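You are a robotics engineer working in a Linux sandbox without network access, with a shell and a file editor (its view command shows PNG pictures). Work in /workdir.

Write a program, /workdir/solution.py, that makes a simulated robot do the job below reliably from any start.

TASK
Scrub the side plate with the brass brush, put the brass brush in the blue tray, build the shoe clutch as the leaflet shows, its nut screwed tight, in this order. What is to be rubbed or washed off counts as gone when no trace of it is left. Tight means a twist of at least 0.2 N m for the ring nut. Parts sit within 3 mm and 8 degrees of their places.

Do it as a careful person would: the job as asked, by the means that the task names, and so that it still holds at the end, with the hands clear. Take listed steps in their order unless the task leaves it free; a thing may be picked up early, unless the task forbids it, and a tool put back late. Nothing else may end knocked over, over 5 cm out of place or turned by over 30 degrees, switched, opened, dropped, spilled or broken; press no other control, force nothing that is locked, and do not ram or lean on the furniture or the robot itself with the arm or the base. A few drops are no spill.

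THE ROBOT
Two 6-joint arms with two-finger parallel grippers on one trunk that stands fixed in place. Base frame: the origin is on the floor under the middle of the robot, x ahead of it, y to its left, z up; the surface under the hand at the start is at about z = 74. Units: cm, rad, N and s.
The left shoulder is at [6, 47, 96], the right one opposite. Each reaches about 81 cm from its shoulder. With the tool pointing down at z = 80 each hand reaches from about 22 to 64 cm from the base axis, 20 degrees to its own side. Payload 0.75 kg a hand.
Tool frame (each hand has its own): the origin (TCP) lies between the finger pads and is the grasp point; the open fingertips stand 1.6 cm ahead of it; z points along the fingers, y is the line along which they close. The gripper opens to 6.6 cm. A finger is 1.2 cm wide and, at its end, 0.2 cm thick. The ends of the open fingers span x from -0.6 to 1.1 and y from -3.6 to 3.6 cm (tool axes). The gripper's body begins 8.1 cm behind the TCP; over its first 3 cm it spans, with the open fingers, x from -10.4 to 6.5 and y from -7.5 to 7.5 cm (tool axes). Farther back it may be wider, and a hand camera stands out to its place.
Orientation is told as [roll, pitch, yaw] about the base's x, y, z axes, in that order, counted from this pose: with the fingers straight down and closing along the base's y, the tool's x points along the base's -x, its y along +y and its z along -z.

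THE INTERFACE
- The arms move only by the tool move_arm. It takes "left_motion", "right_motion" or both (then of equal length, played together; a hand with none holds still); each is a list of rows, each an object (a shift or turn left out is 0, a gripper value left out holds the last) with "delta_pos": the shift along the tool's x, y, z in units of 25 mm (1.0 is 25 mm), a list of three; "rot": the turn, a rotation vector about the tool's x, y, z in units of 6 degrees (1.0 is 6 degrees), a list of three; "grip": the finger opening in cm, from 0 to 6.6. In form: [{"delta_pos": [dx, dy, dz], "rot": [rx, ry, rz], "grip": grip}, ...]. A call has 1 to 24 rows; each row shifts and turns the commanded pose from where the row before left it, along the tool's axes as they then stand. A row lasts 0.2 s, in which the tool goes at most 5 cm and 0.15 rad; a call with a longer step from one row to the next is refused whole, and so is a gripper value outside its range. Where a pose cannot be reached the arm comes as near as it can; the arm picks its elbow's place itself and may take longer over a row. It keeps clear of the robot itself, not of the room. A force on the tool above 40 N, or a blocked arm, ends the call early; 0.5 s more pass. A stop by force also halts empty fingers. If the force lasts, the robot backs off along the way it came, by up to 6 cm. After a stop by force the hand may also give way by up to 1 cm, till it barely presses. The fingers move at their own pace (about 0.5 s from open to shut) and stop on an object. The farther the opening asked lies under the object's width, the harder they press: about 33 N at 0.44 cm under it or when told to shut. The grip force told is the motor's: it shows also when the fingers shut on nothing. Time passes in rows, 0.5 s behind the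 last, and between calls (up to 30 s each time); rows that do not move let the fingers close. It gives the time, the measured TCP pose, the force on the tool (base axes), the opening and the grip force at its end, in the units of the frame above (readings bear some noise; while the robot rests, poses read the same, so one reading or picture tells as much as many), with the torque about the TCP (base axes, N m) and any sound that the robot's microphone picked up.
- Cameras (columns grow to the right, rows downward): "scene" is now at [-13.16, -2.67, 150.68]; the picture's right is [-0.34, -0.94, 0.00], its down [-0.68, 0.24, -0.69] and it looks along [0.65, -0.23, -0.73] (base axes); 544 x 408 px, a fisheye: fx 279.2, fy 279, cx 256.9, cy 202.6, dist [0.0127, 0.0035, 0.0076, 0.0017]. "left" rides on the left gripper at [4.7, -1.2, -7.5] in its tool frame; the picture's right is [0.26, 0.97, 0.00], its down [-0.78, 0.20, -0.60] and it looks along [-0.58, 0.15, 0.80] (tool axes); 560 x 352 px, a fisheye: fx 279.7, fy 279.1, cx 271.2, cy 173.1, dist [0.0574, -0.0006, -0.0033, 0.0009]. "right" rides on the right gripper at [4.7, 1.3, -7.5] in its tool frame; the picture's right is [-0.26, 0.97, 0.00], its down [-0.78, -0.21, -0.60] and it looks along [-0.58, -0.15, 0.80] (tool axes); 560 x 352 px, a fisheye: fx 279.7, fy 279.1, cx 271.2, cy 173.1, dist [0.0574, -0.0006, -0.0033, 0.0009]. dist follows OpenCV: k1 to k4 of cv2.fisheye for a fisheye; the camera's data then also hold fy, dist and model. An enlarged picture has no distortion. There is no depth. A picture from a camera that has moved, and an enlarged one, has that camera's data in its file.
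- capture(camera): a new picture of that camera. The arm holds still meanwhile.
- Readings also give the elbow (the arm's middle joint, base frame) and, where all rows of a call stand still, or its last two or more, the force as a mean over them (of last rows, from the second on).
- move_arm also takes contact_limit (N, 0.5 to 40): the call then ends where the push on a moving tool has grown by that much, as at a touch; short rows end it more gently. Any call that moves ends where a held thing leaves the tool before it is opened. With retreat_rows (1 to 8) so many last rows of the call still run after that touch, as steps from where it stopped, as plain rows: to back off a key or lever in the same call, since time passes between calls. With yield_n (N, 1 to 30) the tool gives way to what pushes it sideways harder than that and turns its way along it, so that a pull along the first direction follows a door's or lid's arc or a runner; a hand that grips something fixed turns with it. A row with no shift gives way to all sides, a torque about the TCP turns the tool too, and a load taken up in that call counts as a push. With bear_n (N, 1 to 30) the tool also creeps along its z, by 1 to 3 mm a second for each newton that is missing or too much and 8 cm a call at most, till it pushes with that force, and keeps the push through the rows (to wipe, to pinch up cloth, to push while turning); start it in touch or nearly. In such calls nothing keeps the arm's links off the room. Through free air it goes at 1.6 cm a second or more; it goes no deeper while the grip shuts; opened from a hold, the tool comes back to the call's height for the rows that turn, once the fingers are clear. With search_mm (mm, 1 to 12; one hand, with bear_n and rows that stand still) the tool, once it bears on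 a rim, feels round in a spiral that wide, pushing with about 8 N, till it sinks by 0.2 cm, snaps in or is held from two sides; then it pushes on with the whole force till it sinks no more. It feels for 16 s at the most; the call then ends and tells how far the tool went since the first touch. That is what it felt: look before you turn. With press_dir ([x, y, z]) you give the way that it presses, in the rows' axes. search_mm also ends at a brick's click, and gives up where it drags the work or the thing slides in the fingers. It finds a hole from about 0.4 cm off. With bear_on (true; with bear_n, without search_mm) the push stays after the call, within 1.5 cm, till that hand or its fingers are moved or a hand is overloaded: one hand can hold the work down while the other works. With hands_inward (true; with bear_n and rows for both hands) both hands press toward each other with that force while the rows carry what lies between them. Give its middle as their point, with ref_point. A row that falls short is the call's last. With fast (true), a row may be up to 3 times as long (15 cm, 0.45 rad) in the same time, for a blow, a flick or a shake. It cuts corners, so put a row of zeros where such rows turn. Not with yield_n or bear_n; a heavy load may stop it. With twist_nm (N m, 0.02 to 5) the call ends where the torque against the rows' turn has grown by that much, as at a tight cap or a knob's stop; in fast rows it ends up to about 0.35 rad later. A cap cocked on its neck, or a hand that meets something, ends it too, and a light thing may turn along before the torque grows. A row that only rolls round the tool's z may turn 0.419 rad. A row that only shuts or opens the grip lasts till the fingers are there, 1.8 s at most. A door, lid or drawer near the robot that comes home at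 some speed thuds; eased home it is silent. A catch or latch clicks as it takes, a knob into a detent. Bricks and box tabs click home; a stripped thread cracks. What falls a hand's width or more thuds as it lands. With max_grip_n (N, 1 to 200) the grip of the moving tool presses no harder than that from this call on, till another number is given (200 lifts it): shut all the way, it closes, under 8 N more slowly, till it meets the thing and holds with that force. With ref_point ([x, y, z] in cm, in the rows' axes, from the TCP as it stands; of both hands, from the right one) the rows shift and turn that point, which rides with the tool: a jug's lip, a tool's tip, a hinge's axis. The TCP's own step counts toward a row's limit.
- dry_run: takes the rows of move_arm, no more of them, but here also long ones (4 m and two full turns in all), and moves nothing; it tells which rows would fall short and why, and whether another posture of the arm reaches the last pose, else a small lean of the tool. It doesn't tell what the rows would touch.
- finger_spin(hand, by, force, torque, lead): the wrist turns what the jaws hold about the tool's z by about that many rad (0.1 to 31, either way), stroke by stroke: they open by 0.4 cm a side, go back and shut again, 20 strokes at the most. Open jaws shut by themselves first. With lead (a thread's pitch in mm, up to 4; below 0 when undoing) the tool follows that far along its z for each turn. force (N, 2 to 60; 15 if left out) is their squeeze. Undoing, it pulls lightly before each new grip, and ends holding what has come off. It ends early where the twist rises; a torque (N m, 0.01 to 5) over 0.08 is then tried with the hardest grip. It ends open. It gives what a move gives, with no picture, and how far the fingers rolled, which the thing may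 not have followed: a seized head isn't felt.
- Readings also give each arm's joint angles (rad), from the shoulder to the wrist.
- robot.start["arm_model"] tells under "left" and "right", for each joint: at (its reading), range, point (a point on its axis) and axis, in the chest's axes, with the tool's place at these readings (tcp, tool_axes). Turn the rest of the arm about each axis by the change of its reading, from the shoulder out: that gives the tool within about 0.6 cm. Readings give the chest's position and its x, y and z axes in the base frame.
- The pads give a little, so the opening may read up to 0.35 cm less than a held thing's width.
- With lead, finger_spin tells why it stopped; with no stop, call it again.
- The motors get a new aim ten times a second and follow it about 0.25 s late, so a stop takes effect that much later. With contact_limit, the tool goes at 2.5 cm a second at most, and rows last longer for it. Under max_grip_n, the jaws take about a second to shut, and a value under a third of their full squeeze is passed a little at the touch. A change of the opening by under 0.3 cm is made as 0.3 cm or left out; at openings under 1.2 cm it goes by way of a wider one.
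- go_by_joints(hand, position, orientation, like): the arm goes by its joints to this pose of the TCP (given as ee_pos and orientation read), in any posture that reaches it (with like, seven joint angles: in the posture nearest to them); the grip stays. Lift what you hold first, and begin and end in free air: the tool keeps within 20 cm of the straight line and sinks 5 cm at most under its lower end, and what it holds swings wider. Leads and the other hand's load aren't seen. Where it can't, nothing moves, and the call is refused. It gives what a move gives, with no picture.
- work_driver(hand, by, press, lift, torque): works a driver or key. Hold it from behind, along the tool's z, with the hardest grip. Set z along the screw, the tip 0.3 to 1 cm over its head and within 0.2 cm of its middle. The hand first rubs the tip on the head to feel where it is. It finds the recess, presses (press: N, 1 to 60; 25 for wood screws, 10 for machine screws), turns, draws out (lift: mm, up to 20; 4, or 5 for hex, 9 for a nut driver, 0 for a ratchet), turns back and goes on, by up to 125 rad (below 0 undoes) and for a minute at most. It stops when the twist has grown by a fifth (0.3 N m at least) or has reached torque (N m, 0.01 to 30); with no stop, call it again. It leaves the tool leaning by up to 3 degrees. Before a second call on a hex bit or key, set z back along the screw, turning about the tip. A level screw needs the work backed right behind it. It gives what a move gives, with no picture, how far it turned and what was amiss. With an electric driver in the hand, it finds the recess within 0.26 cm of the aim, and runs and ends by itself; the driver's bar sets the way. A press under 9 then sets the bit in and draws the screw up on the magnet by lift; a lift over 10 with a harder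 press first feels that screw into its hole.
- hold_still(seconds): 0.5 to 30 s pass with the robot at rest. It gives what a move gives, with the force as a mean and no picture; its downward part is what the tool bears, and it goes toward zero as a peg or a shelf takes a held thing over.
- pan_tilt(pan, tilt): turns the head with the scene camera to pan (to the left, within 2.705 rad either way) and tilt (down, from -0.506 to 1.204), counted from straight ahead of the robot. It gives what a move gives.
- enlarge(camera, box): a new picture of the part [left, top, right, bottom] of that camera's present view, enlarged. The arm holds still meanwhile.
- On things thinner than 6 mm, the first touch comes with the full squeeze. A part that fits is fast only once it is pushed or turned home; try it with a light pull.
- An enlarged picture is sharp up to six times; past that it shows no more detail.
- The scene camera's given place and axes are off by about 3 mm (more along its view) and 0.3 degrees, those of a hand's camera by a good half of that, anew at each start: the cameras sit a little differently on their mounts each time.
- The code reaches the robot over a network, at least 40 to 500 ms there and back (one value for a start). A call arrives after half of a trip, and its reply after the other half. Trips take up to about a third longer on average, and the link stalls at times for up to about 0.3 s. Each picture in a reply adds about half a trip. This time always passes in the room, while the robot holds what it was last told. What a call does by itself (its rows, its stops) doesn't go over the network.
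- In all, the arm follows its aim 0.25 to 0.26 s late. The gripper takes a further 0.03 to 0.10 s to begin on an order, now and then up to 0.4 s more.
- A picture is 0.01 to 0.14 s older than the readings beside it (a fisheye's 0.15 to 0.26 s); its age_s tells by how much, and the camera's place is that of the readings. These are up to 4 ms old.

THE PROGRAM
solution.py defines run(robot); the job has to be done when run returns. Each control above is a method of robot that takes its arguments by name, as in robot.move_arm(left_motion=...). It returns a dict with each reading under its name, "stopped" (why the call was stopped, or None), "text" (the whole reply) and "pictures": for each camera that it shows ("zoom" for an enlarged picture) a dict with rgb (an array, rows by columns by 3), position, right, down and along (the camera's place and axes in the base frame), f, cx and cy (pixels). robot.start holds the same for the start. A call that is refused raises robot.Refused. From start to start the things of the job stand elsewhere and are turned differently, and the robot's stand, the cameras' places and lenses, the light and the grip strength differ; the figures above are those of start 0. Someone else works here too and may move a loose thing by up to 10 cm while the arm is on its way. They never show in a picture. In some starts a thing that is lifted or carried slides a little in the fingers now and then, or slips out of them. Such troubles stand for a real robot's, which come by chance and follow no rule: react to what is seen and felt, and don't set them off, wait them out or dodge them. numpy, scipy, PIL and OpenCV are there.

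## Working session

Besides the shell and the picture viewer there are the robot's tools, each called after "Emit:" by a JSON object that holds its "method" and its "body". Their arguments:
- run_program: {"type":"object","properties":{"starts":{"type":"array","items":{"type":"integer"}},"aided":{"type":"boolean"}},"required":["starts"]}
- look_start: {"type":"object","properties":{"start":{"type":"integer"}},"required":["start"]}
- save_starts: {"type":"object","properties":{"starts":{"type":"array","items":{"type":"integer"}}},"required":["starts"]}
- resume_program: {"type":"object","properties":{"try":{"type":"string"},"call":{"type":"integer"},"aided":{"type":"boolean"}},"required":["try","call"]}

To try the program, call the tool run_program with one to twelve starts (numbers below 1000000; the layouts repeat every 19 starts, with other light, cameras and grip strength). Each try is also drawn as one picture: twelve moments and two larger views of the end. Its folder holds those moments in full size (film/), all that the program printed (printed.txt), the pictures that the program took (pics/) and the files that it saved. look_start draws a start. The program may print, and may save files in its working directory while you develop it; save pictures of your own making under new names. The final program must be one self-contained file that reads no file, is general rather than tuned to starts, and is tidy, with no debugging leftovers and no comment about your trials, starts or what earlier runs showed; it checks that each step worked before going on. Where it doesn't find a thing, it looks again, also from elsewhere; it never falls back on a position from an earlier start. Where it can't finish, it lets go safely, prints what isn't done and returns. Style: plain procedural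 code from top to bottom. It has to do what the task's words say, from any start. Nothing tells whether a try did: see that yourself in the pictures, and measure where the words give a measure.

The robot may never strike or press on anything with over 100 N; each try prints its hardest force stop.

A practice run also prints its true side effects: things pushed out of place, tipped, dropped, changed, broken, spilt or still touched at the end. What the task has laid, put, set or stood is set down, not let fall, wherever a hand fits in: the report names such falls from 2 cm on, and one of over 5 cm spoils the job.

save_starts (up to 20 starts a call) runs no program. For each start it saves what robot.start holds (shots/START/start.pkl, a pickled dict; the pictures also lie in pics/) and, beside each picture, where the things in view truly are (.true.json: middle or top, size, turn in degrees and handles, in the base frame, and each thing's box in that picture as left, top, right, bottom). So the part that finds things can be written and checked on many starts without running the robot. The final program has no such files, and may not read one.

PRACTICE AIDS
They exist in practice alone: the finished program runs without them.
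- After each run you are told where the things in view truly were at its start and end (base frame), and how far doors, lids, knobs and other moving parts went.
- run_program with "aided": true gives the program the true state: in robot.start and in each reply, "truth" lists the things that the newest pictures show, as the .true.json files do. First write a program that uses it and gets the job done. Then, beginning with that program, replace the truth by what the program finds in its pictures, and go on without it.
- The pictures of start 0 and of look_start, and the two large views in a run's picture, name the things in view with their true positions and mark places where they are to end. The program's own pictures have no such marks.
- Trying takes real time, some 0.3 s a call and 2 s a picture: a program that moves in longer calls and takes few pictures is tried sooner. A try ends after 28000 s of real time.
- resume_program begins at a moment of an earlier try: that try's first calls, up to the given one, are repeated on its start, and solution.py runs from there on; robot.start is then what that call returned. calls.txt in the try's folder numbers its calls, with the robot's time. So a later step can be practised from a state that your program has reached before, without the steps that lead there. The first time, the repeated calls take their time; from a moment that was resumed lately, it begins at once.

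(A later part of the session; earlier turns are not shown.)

```bash
cd /workdir; cat src/e_survey.py
```

```text
# ---------------------------------------------------------------- surveying the bench
# A view is a camera that stands still: a function that enlarges a place, and the pictures taken so far.

SHOES = ("shoe 1", "shoe 2", "shoe 3")
LOOSE = {"brush": BRUSH, **dict.fromkeys(SHOES, SHOE), "plate": PLATE, "drum": DRUM, "nut": NUT}
UPRIGHT, OVERTURNED = np.eye(3), rot_x(np.pi)
WAYS_TO_LIE = {
    "shoe": [UPRIGHT, OVERTURNED, rot_x(np.pi / 2) @ rot_z(rad(52)), rot_x(-np.pi / 2) @ rot_z(rad(52))],
    "nut": [UPRIGHT, rot_x(np.pi / 2)],
    "drum": [UPRIGHT, OVERTURNED],
    "plate": [UPRIGHT],
    "brush": [UPRIGHT, rot_x(np.pi / 2), rot_x(-np.pi / 2), OVERTURNED],
}
PLATE_SEAT, DRUM_SEAT, THREAD_TOP = DISC_TOP + SHOE_HEIGHT, 3.4, 9.2
NUT_SEAT = DRUM_SEAT + DRUM_HEIGHT
head = {}
last_seen = {}


def pose_of(name):
    return world[name][1]


def middle_of(name):
    return apply(pose_of(name), world[name][0]["middle"])


def missing(names):
    return [name for name in names if name not in world and name not in built]


def things_near(point, radius, but=()):
    return [(thing, pose) for name, (thing, pose) in world.items()
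            if name not in but and norm(apply(pose, thing["middle"]) - point) < radius + thing["radius"]]


def gap_to(things, points):
    gaps = [clearance(thing, apply(inverse(pose), points)) for thing, pose in things]
    return np.min(gaps, 0) if gaps else np.full(points.shape[:-1], np.inf)


def posed_at(thing, point, axes):
    return frame(point - axes @ thing["middle"], axes)


def on_holder(z, degrees=0.0):
    return pose_of("holder") @ frame(z * UP, rot_z(rad(degrees)))


def seats_for(name):
    """Where a part may go now; nowhere before its turn."""
    if name in SHOES:
        taken = [yaw_of(seat) for _, seat in built.values()]
        return [on_holder(DISC_TOP, a) for a in (0, 120, 240) if all(abs(wrap(rad(a) - b)) > 1 for b in taken)]
    turn_and_height = {"plate": (3, PLATE_SEAT), "drum": (4, DRUM_SEAT), "nut": (5, THREAD_TOP)}.get(name)
    return [on_holder(turn_and_height[1])] if turn_and_height and turn_and_height[0] == len(built) else []


def assembly_shape():
    """The holder with the parts that are built onto it, as one shape."""
    edges, rings, rods = [HOLDER["edges"]], HOLDER["rings"][:2], list(HOLDER["rods"])
    for part, seat in built.values():
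        angle, z = np.degrees(yaw_of(seat)), seat[2, 3]
        edges.append(np.c_[apply(seat, part["edges"][:, :3]), part["edges"][:, 3:] @ seat[:3, :3].T])
        (rods if part["rods"] else rings).extend(tuple(np.add(ring, (0, 0, 0, 0, angle, angle, z, z))) for ring in part["rings"])
    return shape("holder", edges, HOLDER["middle"], HOLDER["radius"], rings, HOLDER["boxes"], rods)


def count_as_built(name, seat):
    world.pop(name, None)
    built[name] = (LOOSE[name], inverse(pose_of("holder")) @ seat)
    world["holder"] = (assembly_shape(), pose_of("holder"))


def count_as_loose(name):
    part, seat = built.pop(name)
    world.update({"holder": (assembly_shape(), pose_of("holder")), name: (part, pose_of("holder") @ seat)})


def brought_to_rest(thing, pose, direction, supports):
    """Slide a pose along a direction to where it touches the supports, if possible on all sides of its middle."""
    slides, skin = np.arange(-5, 5, 0.05), apply(pose, thing["skin"])
    gaps, gaps_below = (gap_to(supports, skin + slides[:, None, None] * direction - down * UP) for down in (0, 0.1))
    spread = (skin - apply(pose, thing["middle"])) @ np.array([polar(1, a) for a in range(0, 360, 30)]).T
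    borne = (gaps < 0.35) & (gaps_below < gaps - 0.05)
    topples = np.where(borne[..., None], spread, -9).max(1).min(1) < -0.5
    return shifted(pose, slides[np.argmin(np.abs(gaps.min(1)) + 0.45 * topples + 0.03 * np.abs(slides))] * direction)


def colour_masks(picture):
    red, blue = tints(picture)
    wood = (np.abs(red - 0.18) < 0.12) & (np.abs(blue + 0.28) < 0.11)
    bright = picture["rgb"][..., 0] > 100
    if wood.sum() > 1000:
        red, blue = red - np.median(red[wood]) + 0.18, blue - np.median(blue[wood]) - 0.28
        bright = picture["rgb"][..., 0] > 0.8 * np.median(picture["rgb"][wood, 0])
    grey = (red > -0.07) & (red < 0.12) & (np.abs(blue - 0.07) < 0.115)
    return dict(wood=wood, green=(red < -0.08) & (blue < 0), red=(red > 0.5) & (blue > -0.25), grey=grey,
                blue=(red < -0.35) & (blue > 0.45), orange=(red > 0.45) & (blue < -0.25) & bright,
                plate=grey | ((red > -0.07) & (red < 0.25) & (np.abs(blue + 0.02) < 0.15)))


def bench_mask(picture, back=19.5):
    """The pixels that show the board and the table around it, so far back, without the basket."""
    pixels = np.dstack(np.meshgrid(*map(np.arange, picture["rgb"].shape[1::-1])))
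    x, y, _ = np.moveaxis(apply(inverse(pose_of("board")), on_plane(picture, pixels, BOARD_Z + 1)), -1, 0)
    return (x > -25) & (x < back) & (y > -48) & (y < 44) & ((y < 27.5) | (x < 0)) & ~picture.get("mask", np.False_)


def patches(picture, mask, z, least):
    """The patches of a mask that cover at least so many cm2 at height z, largest first: (area, points, core)."""
    mask = cv2.morphologyEx(mask.astype(np.uint8), cv2.MORPH_OPEN, np.ones((3, 3)))
    (count, labels), depth, found = cv2.connectedComponents(mask), cv2.distanceTransform(mask, cv2.DIST_L2, 5), []
    for label in range(1, count):
        pixels = np.argwhere(labels == label)[:, ::-1]
        corners = on_plane(picture, pixels.mean(0) + [[0, 0], [1, 0], [0, 1]], z)
        area = len(pixels) * norm(np.cross(corners[1] - corners[0], corners[2] - corners[0]))
        if area >= least:
            points = on_plane(picture, pixels, z)
            found.append((area, points, points[depth[labels == label].argmax()]))
    return sorted(found, key=lambda patch: -patch[0])


def main_patch(picture, mask, z, least):
    """The points of the largest patch and of those near it, or None."""
    found = [points for _, points, _ in patches(picture, mask, z, least)]
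    return np.vstack([points for points in found if norm(points.mean(0) - found[0].mean(0)) < 14]) if found else None


def outline_of(points):
    """The middle of the least rectangle around points, and the direction of its long side."""
    (x, y), (length, width), degrees = cv2.minAreaRect(points[:, :2].astype(np.float32))
    return np.array([x, y, points[0, 2]]), rad(degrees + 90 * (width > length))


def is_plausible(picture, thing, pose):
    """Whether a fit lies on the bench, is no shoe that is known, and holds more in its outline than bare bench."""
    masks, middle = colour_masks(picture), apply(pose, thing["middle"])
    bare, outline = masks["wood"] | masks["green"], painted(picture, [apply(pose, thing["skin"])], 2)
    if thing is SHOE:
        known = [*world.values(), *((part, pose_of("holder") @ seat) for part, seat in built.values())]
        sights = [apply(place, SHOE["middle"]) - picture["position"] for part, place in known if part is SHOE]
        if any(norm(np.cross(sight, unit(middle - picture["position"]))) < 1.2 for sight in sights):
            return False
    return bare[outline].mean() < 0.7 and gap_to(things_near(middle, 0) if thing is SHOE else [world["surroundings"]], middle) > 0.2


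def head_view(robot):
    return (lambda point, radius: zoom(robot, "scene", head["lens"], point, radius)), []


def close_up(view, point, radius):
    """An enlarged picture of a place; an earlier one of this view serves if it shows it."""
    enlarge, pictures = view
    for picture in pictures:
        pixel, margin = project(picture, point), radius * picture["f"] / norm(point - picture["position"])
        if (pixel > margin).all() and (pixel < np.array(picture["rgb"].shape[1::-1]) - margin).all():
            return picture
    pictures.append(enlarge(point, radius))
    return pictures[-1]


def fit_standing(picture, thing, point, yaws, z, others=()):
    guesses = [frame([point[0], point[1], z], rot_z(yaw)) for yaw in yaws]
    pose, quality = fit(picture, thing, guesses, 2.5, others, (1, 1, 1, 0.01, 0.01, 0.15))
    middle = on_plane(picture, project(picture, apply(pose, thing["middle"])), z + thing["middle"][2])
    return posed_at(thing, middle, rot_z(yaw_of(pose))), quality


def lying_poses(thing, point):
    """Groups of poses in which a loose thing may lie at a point, the likeliest first."""
    tips = [turn(polar(rad(24 if thing is not PLATE else 11), azimuth)) for azimuth in range(0, 360, 60)]
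    ways = WAYS_TO_LIE[thing["name"]]
    for some_ways, some_tips in itertools.product((ways[:1], ways[1:]), ([UPRIGHT], tips)):
        yield [posed_at(thing, point, tip @ rot_z(rad(yaw)) @ way) for way in some_ways for tip in some_tips
               for yaw in range(0, 120 if thing is PLATE else 360, 360 if thing["period"] == 0 and abs(way[2, 2]) > 0.5 else 15)]


def brush_poses(picture, points):
    """Poses that put the ends of the brush on the ends of its patch."""
    centre, yaw = outline_of(points)
    reach = (points - centre) @ polar(1, np.degrees(yaw))
    ends = project(picture, [points[reach < reach.min() + 0.6].mean(0), points[reach > reach.max() - 0.6].mean(0)])
    lines = []
    for rise, (tail, tip) in itertools.product(np.arange(-3.2, 3.3, 0.8), (ends, ends[::-1])):
        tail, tip = on_plane(picture, tail, centre[2] - rise), on_plane(picture, tip, centre[2] + rise)
        axes = rot_z(np.arctan2(*(tip - tail)[1::-1])) @ rot_y(-np.arcsin(unit(tip - tail)[2]))
        lines.append((abs(norm(tip - tail) - 16.6) + 0.1 * abs(rise), frame((tail + tip) / 2, axes)))
    return [[pose @ frame(axes=rot_x(rad(roll))) @ frame(-1.7 * UP) for roll in np.arange(0, 360, 22.5)
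             for _, pose in sorted(lines, key=lambda found: found[0])[:10]]]


def flat_on_board(picture, pose):
    """The pose in which the brush looks as in this one, but lies on the board: on its tail and bristles, a side or its back."""
    way, heights = max(zip(WAYS_TO_LIE["brush"], ((0.35, 2.0), (0.8, 0.7), (0.8, 0.7), (1.35, 1.35))), key=lambda lie: lie[0][2] @ pose[2, :3])
    tail, tip = (on_plane(picture, project(picture, apply(pose, [x, 0, 1.68])), BOARD_Z + z) for x, z in zip((-8.5, 8.5), heights))
    axes = rot_z(np.arctan2(*(tip - tail)[1::-1])) @ rot_y(-np.arcsin(unit(tip - tail)[2])) @ way
    return frame((tail + tip) / 2, axes) @ frame(-1.68 * UP)


def fit_lying(picture, thing, groups, reach, keep):
    """Fit a loose thing from groups of guesses till one fits well, and let it rest on what is under it."""
    best, near = (None, 0.0), []
    for guesses in groups:
        if guesses and best[1] < 0.72:
            near = things_near(apply(guesses[0], thing["middle"]), thing["radius"] + 3, but=["surroundings", "board"])
            best = max(best, fit(picture, thing, guesses, reach, near, (1.0, 0.3), keep), key=lambda found: found[1])
    if best[0] is None:
        return best
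    sight = unit(apply(best[0], thing["middle"]) - picture["position"])
    supports = [(dict(support, rings=[ring for ring in support["rings"] if ring[3] > 1]), pose) for support, pose in near]
    pose = brought_to_rest(thing, best[0], sight, supports + [world["board"]])
    resting = refine(picture, thing, pose, near, (4, 3, 2, 2), (0.15, 0.3))
    if thing is BRUSH and norm((pose - best[0])[:3, 3]) > 1.2:
        flat = refine(picture, thing, flat_on_board(picture, best[0]), near, (6, 4, 3, 2, 2), (0.3, 0.3, 0.1, 0.01, 0.01, 0.03))
        return flat if flat[1] > resting[1] - 0.1 else resting
    return resting


def find_fixtures(view, overview):
    """Find the board, the holder and the tray."""
    masks = colour_masks(overview)
    if "board" not in world:
        grid = np.dstack(np.meshgrid(np.arange(10, 90, 0.5), np.arange(-50, 60, 0.5), [BOARD_Z], indexing="ij"))
        wood = sample(masks["wood"] - np.float32(2) * masks["green"], project(overview, grid))
        cover = cv2.boxFilter(wood, -1, (104, 64), borderType=cv2.BORDER_CONSTANT)
        pose, quality = fit_standing(overview, BOARD, grid[cover > cover.max() - 0.003].mean(0), [0], BOARD_Z)
        if quality < 0.4:
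            raise Failed("the board is not clear to see")
        world.update(board=(BOARD, pose), surroundings=(surroundings_shape(pose), pose))
    for name, thing, colour in (("holder", assembly_shape(), "red"), ("tray", TRAY, "blue")):
        points = main_patch(overview, masks[colour] & bench_mask(overview), BOARD_Z + 1.3, 12)
        if points is None:
            raise Failed(f"the {name} is not in sight")
        point, yaw = outline_of(points)
        yaws = [yaw] if thing is TRAY else yaw + np.pi / 2 * np.arange(4)
        if name in world:
            yaws = [min(yaws, key=lambda a: abs(wrap(a - yaw_of(pose_of(name)))))]
        picture = close_up(view, point + 2 * UP, 11)
        pose, quality = fit_standing(picture, thing, point, yaws, BOARD_Z)
        if name in world:
            again = fit_standing(picture, thing, pose_of(name)[:3, 3], [yaw_of(pose_of(name))], BOARD_Z)
            pose, quality = max(again, (pose, quality), key=lambda found: found[1])
        if name == "holder" and name in world and quality < 0.45:
            cover = [(DRUM, frame([point[0], point[1], BOARD_Z + z])) for z in (3, 5.5, 8)]
            pose, quality = max(fit_standing(picture, thing, point, yaws, BOARD_Z, cover), (pose, quality), key=lambda found: found[1])
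        if quality < 0.3:
            raise Failed(f"the {name} is not clear to see")
        world[name] = (thing, pose)


def spun(thing, pose):
    """A pose, with the turns that a fit would not find by itself: the plate's yaw and the brush's roll."""
    if thing is BRUSH:
        level = rot_z(yaw_of(pose)) @ rot_y(-np.arcsin(pose[2, 0]))
        return [posed_at(thing, apply(pose, thing["middle"]), level @ way) for way in WAYS_TO_LIE["brush"]]
    return [pose @ frame(axes=rot_z(rad(yaw))) for yaw in (range(-60, 60, 15) if thing is PLATE else [0])]


def fit_above(picture, thing, seat, rises):
    """Fit a part that is straight above a seat by one of the rises. Gives that rise and its turn, or None."""
    guesses = [raised_by(pose, rise) for rise in rises[::6] for pose in spun(thing, seat)]
    pose, quality = fit(picture, thing, guesses, 0.3, [world["holder"]], (0.3, 0.05), 5)
    track = project(picture, apply(seat, thing["middle"]) + rises[:, None] * UP)
    off = norm(track - project(picture, apply(pose, thing["middle"])), axis=1) * norm(seat[:3, 3] - picture["position"]) / picture["f"]
    return (rises[off.argmin()], pose[:3, :3]) if quality > 0.5 and off.min() < (0.6 if thing is DRUM else 0.25) else None


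def find_on_holder(view, name):
    """Look for a part in its seat, where it counts as built, or stuck on its way there."""
    thing, picture = LOOSE[name], close_up(view, middle_of("holder") + 2 * UP, 10)
    lowest, highest, play = (-1.2, 1.3, 0.45) if thing is NUT else (0, 6.8 if thing is DRUM else 5.2, 0.25)
    for seat in seats_for(name):
        found = fit_above(picture, thing, seat, np.arange(lowest, highest, 0.05))
        if found:
            rise, axes = found
            change = turn_vector(seat[:3, :3].T @ axes) * [1, 1, thing["period"] != 0]
            if abs(rise) < play and norm(change) < rad(8):
                return count_as_built(name, seat)
            world[name] = (thing, posed_at(thing, apply(seat, thing["middle"]) + rise * UP, axes))
            return


def find_again(view, name):
    """Look for a thing where it was last known to be."""
    thing, pose = LOOSE[name], last_seen[name]
    if norm((pose - pose_of("holder"))[:2, 3]) < 6:
        find_on_holder(view, name)
    if missing([name]):
        pose, quality = fit_lying(close_up(view, apply(pose, thing["middle"]), thing["radius"] + 2), thing, [spun(thing, pose)], 1.0, 4)
        if quality > 0.62:
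            world[name] = (thing, pose)


def find_at(view, names, seeds):
    """Look for things of one shape at these points."""
    thing, fits = LOOSE[names[0]], []
    for seed in seeds:
        if sum(quality > 0.72 for _, quality in fits) < len(names):
            picture = close_up(view, seed, thing["radius"] + 2)
            pose, quality = fit_lying(picture, thing, lying_poses(thing, seed), 2.0, 5)
            if quality > 0.55 and is_plausible(picture, thing, pose):
                same = [k for k, (found, _) in enumerate(fits) if norm(apply(pose - found, thing["middle"])) < 1.5]
                fits.append(max([(pose, quality)] + [fits.pop(k) for k in same[::-1]], key=lambda found: found[1]))
    for name, (pose, _) in zip(names, sorted(fits, key=lambda found: -found[1])):
        world[name] = (thing, pose)


def find_by_patches(view, overview, mask, names, area):
    """Look for things of one shape, each covering about that area, in the patches of a mask."""
    known = [apply(pose, thing["skin"]) for thing, pose in things_near(O, np.inf, but=["board", "surroundings", "tray", "holder"])]
    on_base = world["holder"][0]["skin"][:, 2] > 1.35
    mask = mask & ~painted(overview, known + [apply(pose_of("holder"), world["holder"][0]["skin"][on_base])], 2)
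    found, seeds = patches(overview, mask, BOARD_Z + LOOSE[names[0]]["middle"][2] - 0.2, 0.3 * area), []
    for size, points, core in sorted(found, key=lambda patch: abs(np.log(patch[0] / area)))[:6]:
        count, criteria = int(np.clip(round(size / area), 1, 5)), (cv2.TERM_CRITERIA_MAX_ITER, 10, 0)
        centres = cv2.kmeans(points.astype(np.float32), count, None, criteria, 2, cv2.KMEANS_PP_CENTERS)[2].astype(float)
        seeds += list(centres) + [core] * bool(norm(centres - core, axis=1).min() > 1.5)
    find_at(view, names, seeds)


def find_loose(view, overview):
    """Look for all the things that are missing."""
    for name in missing(last_seen):
        find_again(view, name)
    if missing(["plate"]):
        stand = apply(pose_of("board"), PLATE_STAND)
        pose, quality = fit_standing(close_up(view, stand, 7), PLATE, stand, rad(np.arange(0, 120, 15)), stand[2])
        if quality > 0.45 and norm(pose[:3, 3] - stand) < 0.8:
            world["plate"] = (PLATE, pose)
    masks = colour_masks(overview)
    points = main_patch(overview, masks["orange"] & bench_mask(overview), BOARD_Z + 1.6, 2)
    if missing(["brush"]) and points is not None:
        pose, quality = fit_lying(close_up(view, outline_of(points)[0], 11), BRUSH, brush_poses(overview, points), 0.6, 24)
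        if quality > 0.4:
            world["brush"] = (BRUSH, pose)
    kinds = ((["drum"], "grey", 105), (["plate"], "plate", 60), (SHOES, "grey", 16), (["nut"], "grey", 7))
    for back, (names, colour, area) in itertools.product((16, 20), kinds):
        if missing(names):
            find_by_patches(view, overview, masks[colour] & bench_mask(overview, back), missing(names), area)


def survey(robot):
    """See from the head where everything is that is not held or built in. The arms must be parked."""
    for name in LOOSE:
        if name in world and not hand_with(name):
            last_seen[name] = world.pop(name)[1]
    view = head_view(robot)
    overview = view[0](np.array([44.0, 0.0, BOARD_Z]), 42)
    find_fixtures(view, overview)
    find_loose(view, overview)
```

```bash
cd /workdir; cat src/g_hands.py src/y_main.py
```

```text
# ---------------------------------------------------------------- looking, taking and putting down

CLEAR_ENOUGH = {"shoe": 0.55, "nut": 0.5, "plate": 0.45, "drum": 0.45, "holder": 0.36, "brush": 0.42, "tray": 0.35}


def hand_camera(hand):
    return seen_from(arms[hand]["lens"], tool_pose(hand) @ arms[hand]["mount"])


def behind_fingers(picture, hand):
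    return dict(picture, mask=painted(picture, apply(tool_pose(hand), finger_points(arms[hand]["width"])), 4))


def behind_load(picture, hand):
    """The picture without what a held plate covers, which is too thin to stop a line of sight by its shape."""
    pieces = apply(pose_of("plate"), PLATE_PIECES) if arms[hand]["holds"] == "plate" else []
    return dict(picture, mask=picture["mask"] | painted(picture, pieces, 2))


def hand_picture(robot, hand, point, radius):
    return behind_fingers(zoom(robot, hand, hand_camera(hand), point, radius), hand)


def see_thing(picture, hand, name, reach):
    """Where a thing that lies within reach of its expected place appears in a hand's picture.

    From close by, too little of the brush shows to tell how it is turned, and so of the holder behind a held plate."""
    (thing, pose), middle = world[name], middle_of(name)
    others = things_near(middle, thing["radius"], but=[name, "board", "surroundings"]) + [hand_as_thing(other(hand))]
    nearer = unit(picture["position"] - middle) * min(reach / 2, 1.2)
    slack, turns = (1.0, 0.1), [O, *(pose[:3, k] * rad(a) for k in range("hulls" in thing, 3) for a in (6, -6))]
    if reach < 1 and (thing is BRUSH or arms[hand]["holds"] == "plate"):
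        slack, turns = (1.0, 0.002 if thing is BRUSH else 0.005), [O]
    best = fit(picture, thing, [shifted(pose, k * nearer) for k in ((-1, 0, 1) if reach > 1 else (0,))], reach, others, slack)
    if best[1] < 0.6 or "hulls" in thing:
        guesses = [shifted(turned_about(pose, middle, vector), k * nearer) for vector in turns for k in (-1, 0, 1)]
        again = fit(picture, thing, guesses, reach + 1.2, others, slack, 12 if "hulls" in thing else 6)
        best = max(best, again, key=lambda found: found[1] - 0.05 * abs(apply(found[0], thing["middle"]) - middle)[2])
    if best[1] < CLEAR_ENOUGH[thing["name"]] and reach >= 2 and "hulls" not in thing:
        guesses = [shifted(turned_about(pose, middle, chance.normal(0, 0.08, 3)), chance.normal(0, 1.5, 3)) for _ in range(80)]
        again = fit(picture, thing, guesses, reach, others, slack, 10)
        best = again if again[1] > 0.6 else best
    as_expected = norm(apply(best[0], thing["middle"]) - middle) < 0.8
    if best[1] < CLEAR_ENOUGH[thing["name"]] * (0.7 if as_expected and reach < 1 else 1):
        raise Failed(f"the {name} is not where it was seen")
    return best[0]


def see_load(picture, hand):
    """Find how the held thing lies in the hand; it may have slid, or swung about the pads."""
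    check_load(hand)
    arm = arms[hand]
    thing, view = world[arm["holds"]][0], seen_from(picture, arm["mount"])
    slack = (0.3, 0.1, 0.3, 0.02, 0.25, 0.03) if thing is BRUSH else (0.4, 0.2, 0.4, 0.1, 0.25, 0.15)
    best = fit(view, thing, [arm["in_hand"]], 0.4, (), slack)
    if best[1] < 0.6:
        guesses = [turned_about(arm["in_hand"], TIP, rad([0, swing, spin]))
                   for swing in range(-36, 37, 9) for spin in ((0,) if thing is BRUSH else (-10, 0, 10))]
        best = max(best, fit(view, thing, guesses, 1.0, (), slack, 5), key=lambda found: found[1] - 0.05 * (found is not best))
    if best[1] < 0.35:
        raise Failed(f"the {arm['holds']} is not clear to see in the {hand} hand")
    arm["in_hand"] = best[0]
    carry_along(hand)


def look_at_load(robot, hand):
    name = arms[hand]["holds"]
    point = (middle_of(name) + apply(tool_pose(hand), TIP)) / 2
    see_load(hand_picture(robot, hand, point, world[name][0]["radius"] + 1.5), hand)


def look_at(robot, hand, fixture, reach=0.4):
    """Find where the hand truly is by a thing that stands still, and how its load lies in it. Gives the picture."""
    load = arms[hand]["holds"]
    picture = hand_picture(robot, hand, (middle_of(fixture) + middle_of(load or fixture)) / 2, 9)
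    if load:
        see_load(picture, hand)
    seen = see_thing(behind_load(picture, hand), hand, fixture, reach)
    if fixture == "plate":
        seen = turned_about(seen, seen[:3, 3], (yaw_of(pose_of(fixture)) - yaw_of(seen)) * UP)
    correct_hand(hand, pose_of(fixture) @ inverse(seen) @ tool_pose(hand))
    return seen_from(picture, tool_pose(hand) @ arms[hand]["mount"])


def viewpoint(hand, tool):
    """A pose drawn back till the hand and its load are well clear, and to the side if the load hides the holder."""
    arm, points = arms[hand], hand_points(hand)
    away, things = unit(0.35 * UP - (tool @ arm["mount"])[:3, 2]), things_near(tool[:3, 3], 25, but=[arm["holds"]])
    view, choices = behind_load(behind_fingers(hand_camera(hand), hand), hand), []
    for aside in itertools.product(range(-6, 7, 3), range(-6, 7, 3), [0]):
        poses = [shifted(tool, distance * away + aside) for distance in range(3, 13)]
        pose = next((pose for pose in poses if gap_to(things, apply(pose, points)).min() > 2), poses[-1])
        shown, at_most = (len(visible_edges(seen_from(camera, pose @ arm["mount"]), *world["holder"])) for camera in (view, arm["lens"]))
        choices.append((shown / max(at_most, 1) - 0.03 * norm(aside) + 5 * min(joint_room(hand, pose), 0), pose))
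    return max(choices, key=lambda choice: choice[0])[1]


def go(robot, hand, tool, opening=None):
    move(robot, hand, straight(tool_pose(hand), tool), opening)


def load_to(hand, pose):
    """The tool pose that brings the load to a pose, if the arm can get there."""
    tool = pose @ inverse(arms[hand]["in_hand"])
    if joint_room(hand, tool) < -0.1:
        raise Failed(f"the {arms[hand]['holds']} lies so in the hand that its place is out of reach")
    return tool


def feel_down(robot, hand, tool):
    """Aim ever lower than a pose till the soft arm shows a touch. Gives how high above the pose that is."""
    for depth in (0.45, 0.85, 1.25):
        follow(robot, hand, straight(tool_pose(hand), raised_by(tool, -depth), 0.6))
        touch = (tool_pose(hand) - tool)[2, 3]
        if touch + depth > 0.3:
            break
    return touch


def reach_for(robot, hand, name, grasp):
    """Bring the open fingers to a grasp by sight. Gives the tool's pose for that grasp."""
    arm, thing = arms[hand], world[name][0]

    def look(reach):
        point = (middle_of(name) + apply(pose_of(name) @ grasp["pose"], TIP)) / 2
        seen = see_thing(hand_picture(robot, hand, point, thing["radius"] + reach + 1), hand, name, reach)
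        if hand_with(name):
            correct_hand(hand, pose_of(name) @ inverse(seen) @ tool_pose(hand))
        else:
            too_high = apply(seen, thing["middle"])[2] - middle_of(name)[2]
            if abs(too_high - arm["offset"][2]) > 2.2:
                raise Failed(f"the {name} is not where it was seen")
            world[name] = (thing, raised_by(seen, -too_high))
            correct_hand(hand, raised_by(tool_pose(hand), -too_high))
        return pose_of(name) @ grasp["pose"]

    arm["tried"].append(pose_of(name) @ grasp["pose"])
    travel(robot, hand, backed_off(pose_of(name) @ grasp["pose"], STAND_OFF), opening_for(grasp["width"]))
    go(robot, hand, backed_off(look(2.5), 2.2))
    tool = look(0.7)
    for _ in range(3):
        follow(robot, hand, straight(tool_pose(hand), tool))
        tool = look(0.5)
        beside, above = norm((tool_pose(hand) - tool)[:2, 3]), (tool_pose(hand) - tool)[2, 3]
        if beside < 0.3 and -0.25 < above < (0.05 if thing is PLATE else 0.1):
            break
    if np.hypot(beside, above) > 0.9 or thing is PLATE and above > 0.35:
        raise Failed(f"the fingers do not get around the {name}")
    return tool


def close_on(robot, hand, name, grasp):
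    """Bring the fingers around a thing and shut them on it."""
    arm, tool = arms[hand], reach_for(robot, hand, name, grasp)
    in_hand, expected = inverse(tool_pose(hand)) @ pose_of(name), inverse(grasp["pose"])
    slide = (in_hand - expected)[:3, 3] * [1, 0, 1]
    if grasp["dip"]:
        follow(robot, hand, straight(tool_pose(hand), shifted(tool, -grasp["dip"] * pose_of(name)[:3, 2]), 0.3))
    set_grip(robot, hand, 0)
    if not -0.7 < arm["width"] - grasp["width"] < 0.4:
        raise Failed(f"the fingers shut to {arm['width']:.1f} cm on the {name}")
    arm.update(holds=name, taken_at=tool, in_hand=shifted(inverse(grasp["held"]), slide))


def is_on_shaft(name):
    beside, above = norm((middle_of(name) - middle_of("holder"))[:2]), (pose_of(name) - pose_of("holder"))[2, 3]
    return beside < 1.0 and above < SHAFT_TOP + 0.3


def drag_nearer(robot, hand):
    """Slide the drum along what it stands on, past the other things, till the shoulder can raise it."""
    start, tool, points = pose_of("drum")[:3, 3], tool_pose(hand), hand_points(hand)
    things, heading, ways = things_near(O, np.inf, but=["drum"]), bearing(hand, start), []
    for distance, angle in itertools.product(range(2, 17, 2), range(-75, 76, 15)):
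        spot = start - polar(distance, np.degrees(heading) + angle)
        end = shifted(turned_about(tool, start, (bearing(hand, spot) - heading) * UP), spot - start)
        x, y, z = apply(inverse(pose_of("board")), spot)
        if (x > -17 if z < -0.6 else abs(x) < 13 and abs(y) < 23) and joint_room(hand, end) > 0:
            path = straight(tool, end)
            gap = gap_to(things, placed(np.array(path), points) + 0.9 * UP).min()
            ways.append((3 * min(gap, 0.8) - 0.3 * max(strain(hand, end) + 2, 0) - 0.02 * distance, path))
    if ways:
        follow(robot, hand, max(ways, key=lambda way: way[0])[1])
    if strain(hand, tool_pose(hand)) > 3:
        raise Failed(f"the drum stands too far out for the {hand} arm to raise it")


def lift_clear(robot, hand):
    """Lift the load straight up, and off the pins or the shaft if it is on them."""
    if arms[hand]["holds"] == "drum" and not bears_drum(hand) and strain(hand, tool_pose(hand)) > 0:
        drag_nearer(robot, hand)
    thing, pose = world[arms[hand]["holds"]]
    rise, tool = 4.0 if thing is DRUM else 2.5, tool_pose(hand)
    if norm((pose - pose_of("holder"))[:2, 3]) < 2.5:
        top = pose_of("holder")[2, 3] + (PIN_TOP if thing is SHOE else SHAFT_TOP)
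        rise = max(1.0, top + rise / 2 - apply(pose, thing["skin"])[:, 2].min())
    move(robot, hand, [raised_by(tool, height) for height in (0.2, 0.5, *np.linspace(0.9, rise, int(rise / 0.8) + 1))])


def take(robot, hand, name, grasp):
    """Grasp a thing and lift it; the drum is too heavy to be drawn off the shaft again."""
    park(robot, other(hand))
    close_on(robot, hand, name, grasp)
    if not (name == "drum" and is_on_shaft(name)):
        lift_clear(robot, hand)
        look_at_load(robot, hand)


def let_go(robot, hand, play=1.4):
    """Open the fingers by so much and draw them back."""
    arm = arms[hand]
    arm["holds"] = None
    set_grip(robot, hand, arm["width"] + play)
    away = [raised_by(backed_off(tool_pose(hand), back), 0.5) for back in (3.5, 2.0, 0.5)]
    follow(robot, hand, straight(tool_pose(hand), next((pose for pose in away if joint_room(hand, pose) > -0.1), away[-1])))


def put_down(robot, hand, pose):
    """Set the load down in a pose, aiming lower till the soft arm shows that it rests."""
    arm = arms[hand]
    travel(robot, hand, raised_by(pose, 2.5) @ inverse(arm["in_hand"]))
    with contextlib.suppress(Failed):
        look_at_load(robot, hand)
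    go(robot, hand, raised_by(pose, 1.2) @ inverse(arm["in_hand"]))
    for depth in (0.5, 1.1):
        aim = raised_by(pose, -depth) @ inverse(arm["in_hand"])
        if not follow(robot, hand, straight(tool_pose(hand), aim, 0.5)) or (tool_pose(hand) - aim)[2, 3] > 0.25:
            break
    check_load(hand)
    world[arm["holds"]] = (world[arm["holds"]][0], pose)
    let_go(robot, hand)


def set_aside(robot, hand):
    """Put the load upright on a free spot, or else back where it was taken."""
    arm, name = arms[hand], arms[hand]["holds"]
    spots, grasp = free_spots(name), grasp_table([[(inverse(arm["in_hand"]), arm["width"], 0.0)]])
    way = 0.01 * norm(spots[:, :3, 3] - (pose_of(name)[:3, 3] + apply(pose_of("board"), [-8, 0, 0])) / 2, axis=1)
    if bears_drum(hand) and strain(hand, tool_pose(hand)) > 0:
        shoulder = joints_for(hand, as_read(hand, raised_by(spots, 2.5) @ grasp["pose"][0]))[:, 1]
        way += 10 * np.maximum(joints_for(hand, arm["read"])[1] - shoulder, 0)
    best = np.argsort(way - reach_ease(hand, name, spots @ grasp["pose"][0], 3.0))[:60]
    merit, spot = max((grasp_ease(hand, name, spots[s], grasp)[0] - way[s], s) for s in best)
    back = brought_to_rest(world[name][0], arm["taken_at"] @ arm["in_hand"], -UP, things_near(O, np.inf, but=[name]))
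    put_down(robot, hand, spots[spot] if merit > -0.5 else back)


def free_hand(robot, hand):
    """After a trouble, set down what a hand still holds, or else open it and draw it back."""
    arm = arms[hand]
    for _ in range(3):
        stands = arm["holds"] == "drum" and (is_on_shaft("drum") or (tool_pose(hand) - arm["taken_at"])[2, 3] < 0.8 and not bears_drum(hand))
        if arm["holds"] and not has_lost_load(hand) and not stands:
            with contextlib.suppress(Failed):
                lift_clear(robot, hand)
                return set_aside(robot, hand)
    if arm["holds"] or not is_parked(hand):
        let_go(robot, hand, 0.8)


def hand_over(robot, name, giver, give, pose, take_grasp):
    """Pass a thing from hand to hand in the air. Gives the hand that has it."""
    take(robot, giver, name, give)
    travel(robot, giver, load_to(giver, pose))
    look_at_load(robot, giver)
    taker = other(giver)
    own_error = {key: arms[taker][key] for key in ("offset", "twist")}
    close_on(robot, taker, name, take_grasp)
    let_go(robot, giver)
    park(robot, giver)
    arms[taker].update(own_error)
    look_at_load(robot, taker)
    return taker


def aim_camera(robot, hand, point, pitch, distance):
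    """Bring an empty hand to where its camera looks at a point from that far."""
    tool = frame(axes=tool_axes(bearing(hand, point), pitch))
    camera = tool @ arms[hand]["mount"]
    tool = shifted(tool, point - distance * camera[:3, 2] - camera[:3, 3])
    travel(robot, hand, raised(hand, tool, max(90, tool[2, 3] + 0.1)), OPEN)


def look_from_hand(robot, hand, point):
    """Look over the bench from above with a hand's camera, for what the head cannot see."""
    park(robot, other(hand))
    aim_camera(robot, hand, point, rad(5), 36)
    view = (lambda place, radius: hand_picture(robot, hand, place, radius)), []
    overview = view[0](point, 40)
    with contextlib.suppress(Failed):
        correct_hand(hand, pose_of("holder") @ inverse(see_thing(overview, hand, "holder", 3.5)) @ tool_pose(hand))
        overview = seen_from(overview, tool_pose(hand) @ arms[hand]["mount"])
    return view, overview


def search_for(robot, name):
    """If the survey has missed a thing, look again: on the holder, where it was last, and from the hands."""
    if not missing([name]):
        return
    view = head_view(robot)
    find_on_holder(view, name)
    centres = [middle_of("holder") + UP] + ([apply(last_seen[name], LOOSE[name]["middle"])] if name in last_seen else [])
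    for centre in centres:
        if missing([name]) and name != "brush":
            centre[2] = BOARD_Z + (5 if norm((centre - middle_of("holder"))[:2]) < 5 else 1)
            find_at(view, [name], [centre] + [centre + polar(3.5, a) for a in range(0, 360, 60)])
    for (x, y), hand in itertools.product(((9, 0), (9, 20), (-8, 12)), HANDS):
        if missing([name]):
            side = np.sign(SHOULDERS[hand][1])
            find_loose(*look_from_hand(robot, hand, apply(pose_of("board"), [x, side * y, 1])))
    if missing([name]):
        raise Failed(f"the {name} is nowhere to be seen")


def fetch(robot, name, goals, grasps, rise, hands=HANDS):
    """Get a thing into a hand that can bring it to one of the goals. Gives that hand and goal."""
    for _ in range(4):
        merit, hand, grasp, pose, is_goal = plan_move(name, goals, grasps, rise, hands)
        if merit < -0.1 and world[name][0]["name"] in GRASPS_FOR_PASSING:
            other_merit, moves, goal = plan_hand_over(name, goals, grasps, rise, hands)
            if other_merit > max(merit, -0.7):
                hand = hand_over(robot, name, *moves)
                if goal is not None:
                    return hand, goal
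                set_aside(robot, hand)
                continue
        if merit < -1:
            raise Failed(f"no hand can take the {name} where it is to go")
        take(robot, hand, name, grasp)
        if is_goal:
            arms[hand]["tried"].append(pose @ grasp["pose"])
            return hand, pose
        put_down(robot, hand, pose)
    raise Failed(f"the {name} was set down and taken again to no avail")


# ---------------------------------------------------------------- the job

STEPS = (("scrubbing the side plate", scrub_plate, lambda: "scrubbing" in done),
         ("putting the brush in the tray", stow_brush, brush_is_in_tray),
         ("fitting the parts", fit_next_part, lambda: len(built) == 6),
         ("screwing the nut tight", screw_nut, lambda: "tightening" in done))


def steps_left():
    return [(title, step) for title, step, is_done in STEPS if not is_done()]


def get_ready(robot):
    for hand in HANDS:
        move(robot, hand, by_joints(hand, tool_pose(hand), park_pose(hand)), OPEN)
        if arms[hand]["calibration"] < 0.8:
            calibrate_camera(hand, robot.capture(camera=hand)["pictures"][hand])
    robot.pan_tilt(pan=0.03, tilt=0.9)
    head["lens"] = robot.capture(camera="scene")["pictures"]["scene"]


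def clear_hands(robot):
    for action, hand in itertools.product((free_hand, park), HANDS):
        with contextlib.suppress(Failed, robot.Refused):
            action(robot, hand)


def run(robot):
    """Look over the bench and do the first step that is not done, again and again; after a trouble, clear the hands first."""
    wake_arms(robot)
    troubles, went_well = 0, True
    for _ in range(40):
        try:
            if not head:
                get_ready(robot)
            if not went_well:
                clear_hands(robot)
            if not hand_with("brush"):
                for hand in HANDS:
                    park(robot, hand)
                survey(robot)
            if not steps_left() or troubles > 15:
                break
            steps_left()[0][1](robot)
            went_well = True
            for arm in arms.values():
                arm["tried"].clear()
        except (Failed, robot.Refused) as trouble:
            print("Trouble:", trouble)
            troubles, went_well = troubles + 1, False
    else:
        clear_hands(robot)
    for doubt in doubts:
        print(f"Not sure: {doubt}.")
    print("Not done: " + ", ".join(title for title, _ in steps_left()) + "." if steps_left() else "The job is done.")
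```

```bash
cd /workdir; cat t_nut.py; cat lg.sh; cat log_tail.py; ls runs | tail -15
```

```text
import re,glob,numpy as np,sys
for f in sorted(glob.glob('runs/01[3-9]_*/log.txt')+glob.glob('runs/02*/log.txt')):
    L=open(f).read().split('\n')
    idx=[i for i,l in enumerate(L) if '===== screw_nut' in l]
    if len(idx)!=1: continue
    ys=[];tw=[];g=[];res=None
    for l in L[idx[0]:]:
        m=re.search(r"NUT z([\d.]+) \[\('ring nut', \[(.*?)\], ([-\d.]+), \d+\)(?:, \('drive.*?\], ([-\d.]+))?",l)
        if m: ys.append((float(m[1]),float(m[2].split(',')[2]),float(m[3]),float(m[4]) if m[4] else np.nan))
        m=re.search(r" tz([-\d.]+) g([\d.]+)",l)
        if m and float(m[2])>15: tw.append(float(m[1])); g.append(float(m[2]))
        m=re.search(r"> turn_nut_down ([-\d.]+)",l)
        if m: res=float(m[1])
    if not ys or res is None: continue
    y=np.array(ys); rel=y[:,2]-np.nan_to_num(y[:,3])
    tot=(rel[0]-rel+180)%360-180
    last=[int(round(t)) for t in tot[-14:]]
    print(f[5:-8],f"g{np.mean(g):.1f} growth {res:.2f} z0 {y[0,1]} holder yaw {y[0,3]}>{y[-1,3]}",[t for k,t in enumerate(last) if k==0 or t!=last[k-1]][-5:], len(tw))
#!/bin/bash
# lg.sh run first last : compact log
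awk -v a=$2 -v b=$3 '{n=substr($1,2)+0; if(n>=a&&n<=b)print}' runs/$1/log.txt | grep -v "    hand [lr] off\|    fit \|> survey" | sed -E 's/ dq .* F / F /; s/ tz.* g/ g/; s/ +/ /g; s/\[ /[/g; s/ \]/]/g' | cut -c1-${4:-150}
# ---- development only
import pickle, time as _time, os as _os
_LOG = open("log.txt", "w"); _N = [0, 0.0]; _T = []
np.set_printoptions(precision=2, suppress=True, linewidth=200)
def say(*a):
    print(f"[{_N[0]} {_N[1]:.0f}]", *a, file=_LOG, flush=True)
class Spy:
    def __init__(s, r): s.r = r; s.start = r.start; s.Refused = r.Refused; s.last = r.start
    def __getattr__(s, n):
        def call(**k):
            rep = getattr(s.r, n)(**k); _N[0] += 1; _N[1] = rep.get("t", _N[1])
            if "left_ee_pos" in rep: s.last = rep
            if n in ("enlarge", "capture"): _T[:] = rep.get("truth") or []
            odd = [l for l in rep["text"].split("\n") if not l.startswith(("left_", "right_", "t:", "chest", "head pan", "truth", "stops so far", "stopped in row")) and "joints allow" not in l and n not in ("enlarge", "capture")]
            if rep.get("stopped") or odd: say("  !", n, rep.get("stopped"), " | ".join(odd)[:400])
            return rep
        return call
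def _state(): return dict(arms={h: {k: v for k, v in a.items() if k != "lens"} for h, a in arms.items()}, world={n: (t["name"], p) for n, (t, p) in world.items()}, built={n: (t["name"], p) for n, (t, p) in built.items()})
_zoom = zoom
def zoom(robot, camera, lens, point, radius):
    p = _zoom(robot, camera, lens, point, radius); p["n"] = _N[0]
    q = {k: v for k, v in p.items() if k != "rgb"}; q["jpg"] = cv2.imencode(".jpg", p["rgb"], [1, 97])[1]
    with open("looks.pkl", "ab") as f: pickle.dump(dict(n=_N[0], camera=camera, pic=q, state=_state(), truth=list(_T)), f)
    return p
_fit = fit
def fit(picture, thing, guesses, reach, *a, **k):
    pose, q = _fit(picture, thing, guesses, reach, *a, **k)
    g = min(guesses, key=lambda g: norm(g - pose))
    if "mask" in picture: say("    fit", thing["name"], f"q{q:.2f}", "d", apply(pose, thing["middle"]) - apply(g, thing["middle"]), "r", np.degrees(turn_vector(pose @ inverse(g))).round(1), len(guesses))
    with open("looks.pkl", "ab") as f: pickle.dump(dict(fit=picture.get("n"), name=thing["name"], pose=inverse(camera_pose(picture)) @ pose, q=q), f)
    return pose, q
_follow = follow
def follow(robot, hand, path, opening=None, **o):
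    a = arms[hand]; w0 = a["way"].copy(); s = tool_pose(hand); ok = _follow(robot, hand, path, opening, **o); T = tool_pose(hand)
    dq = (joints_for(hand, a["read"]) - joints_for(hand, as_read(hand, path[-1]))) * 1000
    say("  move", hand[0], len(path), "to", path[-1][:3, 3], "by", path[-1][:3, 3] - s[:3, 3], "err", T[:3, 3] - path[-1][:3, 3], "dq", " ".join(f"{d:.0f}{'*' if x != y else ''}" for d, x, y in zip(dq, w0, a["way"])), "F", np.round(robot.last[hand + "_contact_force"]), f"w{a['width']:.2f} e{joints_for(hand, a['read'])[2]:.2f} s{strain(hand, T):.0f} tz{robot.last[hand + '_torque'][2]:.2f} g{robot.last[hand + '_grip_force']:.1f}", "" if ok else "STOP")
    return ok
def _traced(name, show=None):
    f = globals()[name]
    def g(*a, **k):
        say(name, *[x for x in a if isinstance(x, (str, float, int))]); t = _time.process_time()
        try: r = f(*a, **k)
        except Failed as e: say(name, "FAILED", e); raise
        if show: say("   ->", name, show(a, r), f"cpu{_time.process_time() - t:.1f}")
        return r
    globals()[name] = g
def _pit(T): return f"p{np.degrees(np.arccos(-T[2, 2])):.0f}{'f' if T[2, 0] > .1 else ''}"
_traced("plan_move", lambda a, r: "none" if not r[1] else f"{r[1]} merit {r[0]:.2f} {_pit(pose_of(a[0]) @ r[2]['pose'])}>{_pit(r[3] @ r[2]['pose'])} to {r[3][:3, 3]} yaw {np.degrees(yaw_of(r[3])):.0f} goal {r[4]}")
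_traced("survey", lambda a, r: {n: (middle_of(n).round(1).tolist(), round(np.degrees(lean_of(pose_of(n))))) for n in world if n not in ("surroundings",)})
_traced("take", lambda a, r: f"w {arms[a[1]]['width']} of {a[3]['width']} in hand d {apply(arms[a[1]]['in_hand'] @ a[3]['pose'], TIP) - TIP} r {np.degrees(turn_vector(arms[a[1]]['in_hand'] @ a[3]['pose'])).round(1)}")
_traced("best_stroke", lambda a, r: f"{r[0]} {_pit(r[1])} {np.degrees(r[2])}")
_traced("fit_above", lambda a, r: r and round(r[0], 2))
_traced("turn_nut_down", lambda a, r: r)
_traced("drag_nearer")
_traced("plan_hand_over", lambda a, r: f"merit {r[0]:.2f} " + (f"{r[1][0]} at {r[1][2][:3, 3]} goal {r[2] is not None}" if r[1] else ""))
_traced("rusty_sectors", lambda a, r: r.astype(int))
_traced("scrub_sector", lambda a, r: r)
for _n in ("put_down", "let_go", "check_seat", "slip_over", "sink", "approach_holder", "hand_over", "set_aside", "free_hand", "look_from_hand", "find_on_holder", "fit_shoe", "fit_plate", "rub_plate_home", "reach_for", "fit_drum", "fit_nut"): _traced(_n)
_correct = correct_hand
def correct_hand(hand, T):
    _correct(hand, T); a = arms[hand]; say("    hand", hand[0], "off", a["offset"], "twist", np.degrees(turn_vector(a["twist"])).round(1), "band", (a["band"] * 1000).round())
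_misfit = misfit
def misfit(name, goal):
    r = _misfit(name, goal); holes = HOLES[world[name][0]["name"]]
    say("    misfit", f"z{goal[2, 3] - BOARD_Z:.2f}", *(apply(pose_of(name), holes) - apply(goal, holes)), "r", np.degrees(turn_vector(pose_of(name) @ inverse(goal))).round(1))
    return r
def truth(*names): return [(t["name"][:12], t.get("centre"), t.get("yaw"), t.get("tilt")) for t in _T if any(n in t["name"] for n in names) and "centre" in t and "board" not in t["name"]]
_look_at = look_at
def look_at(robot, hand, fixture, reach=0.4):
    r = _look_at(robot, hand, fixture, reach)
    if "drum" in built and "nut" in world and fixture == "holder": say("    NUT", f"z{pose_of('nut')[2, 3] - BOARD_Z:.2f}", truth("nut", "drive"))
    return r
def _step(f):
    def g(robot):
        say("=====", f.__name__)
        try: f(robot); say("OK", f.__name__)
        except Exception as e: say("FAILED STEP", f.__name__, repr(e)); raise
    return g
STEPS = tuple((t, _step(f), d) for t, f, d in STEPS)
_run = run
def after(robot): pass
def before(robot): pass
def run(robot):
    robot = Spy(robot); before(robot); _run(robot); say("END", steps_left()); after(robot)
016_start70
016_start72
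016_start74
017_start77
017_start78
017_start79
017_start81
017_start82
017_start83
017_start85
017_start87
017_start90
017_start92
017_start93
017_start94
```

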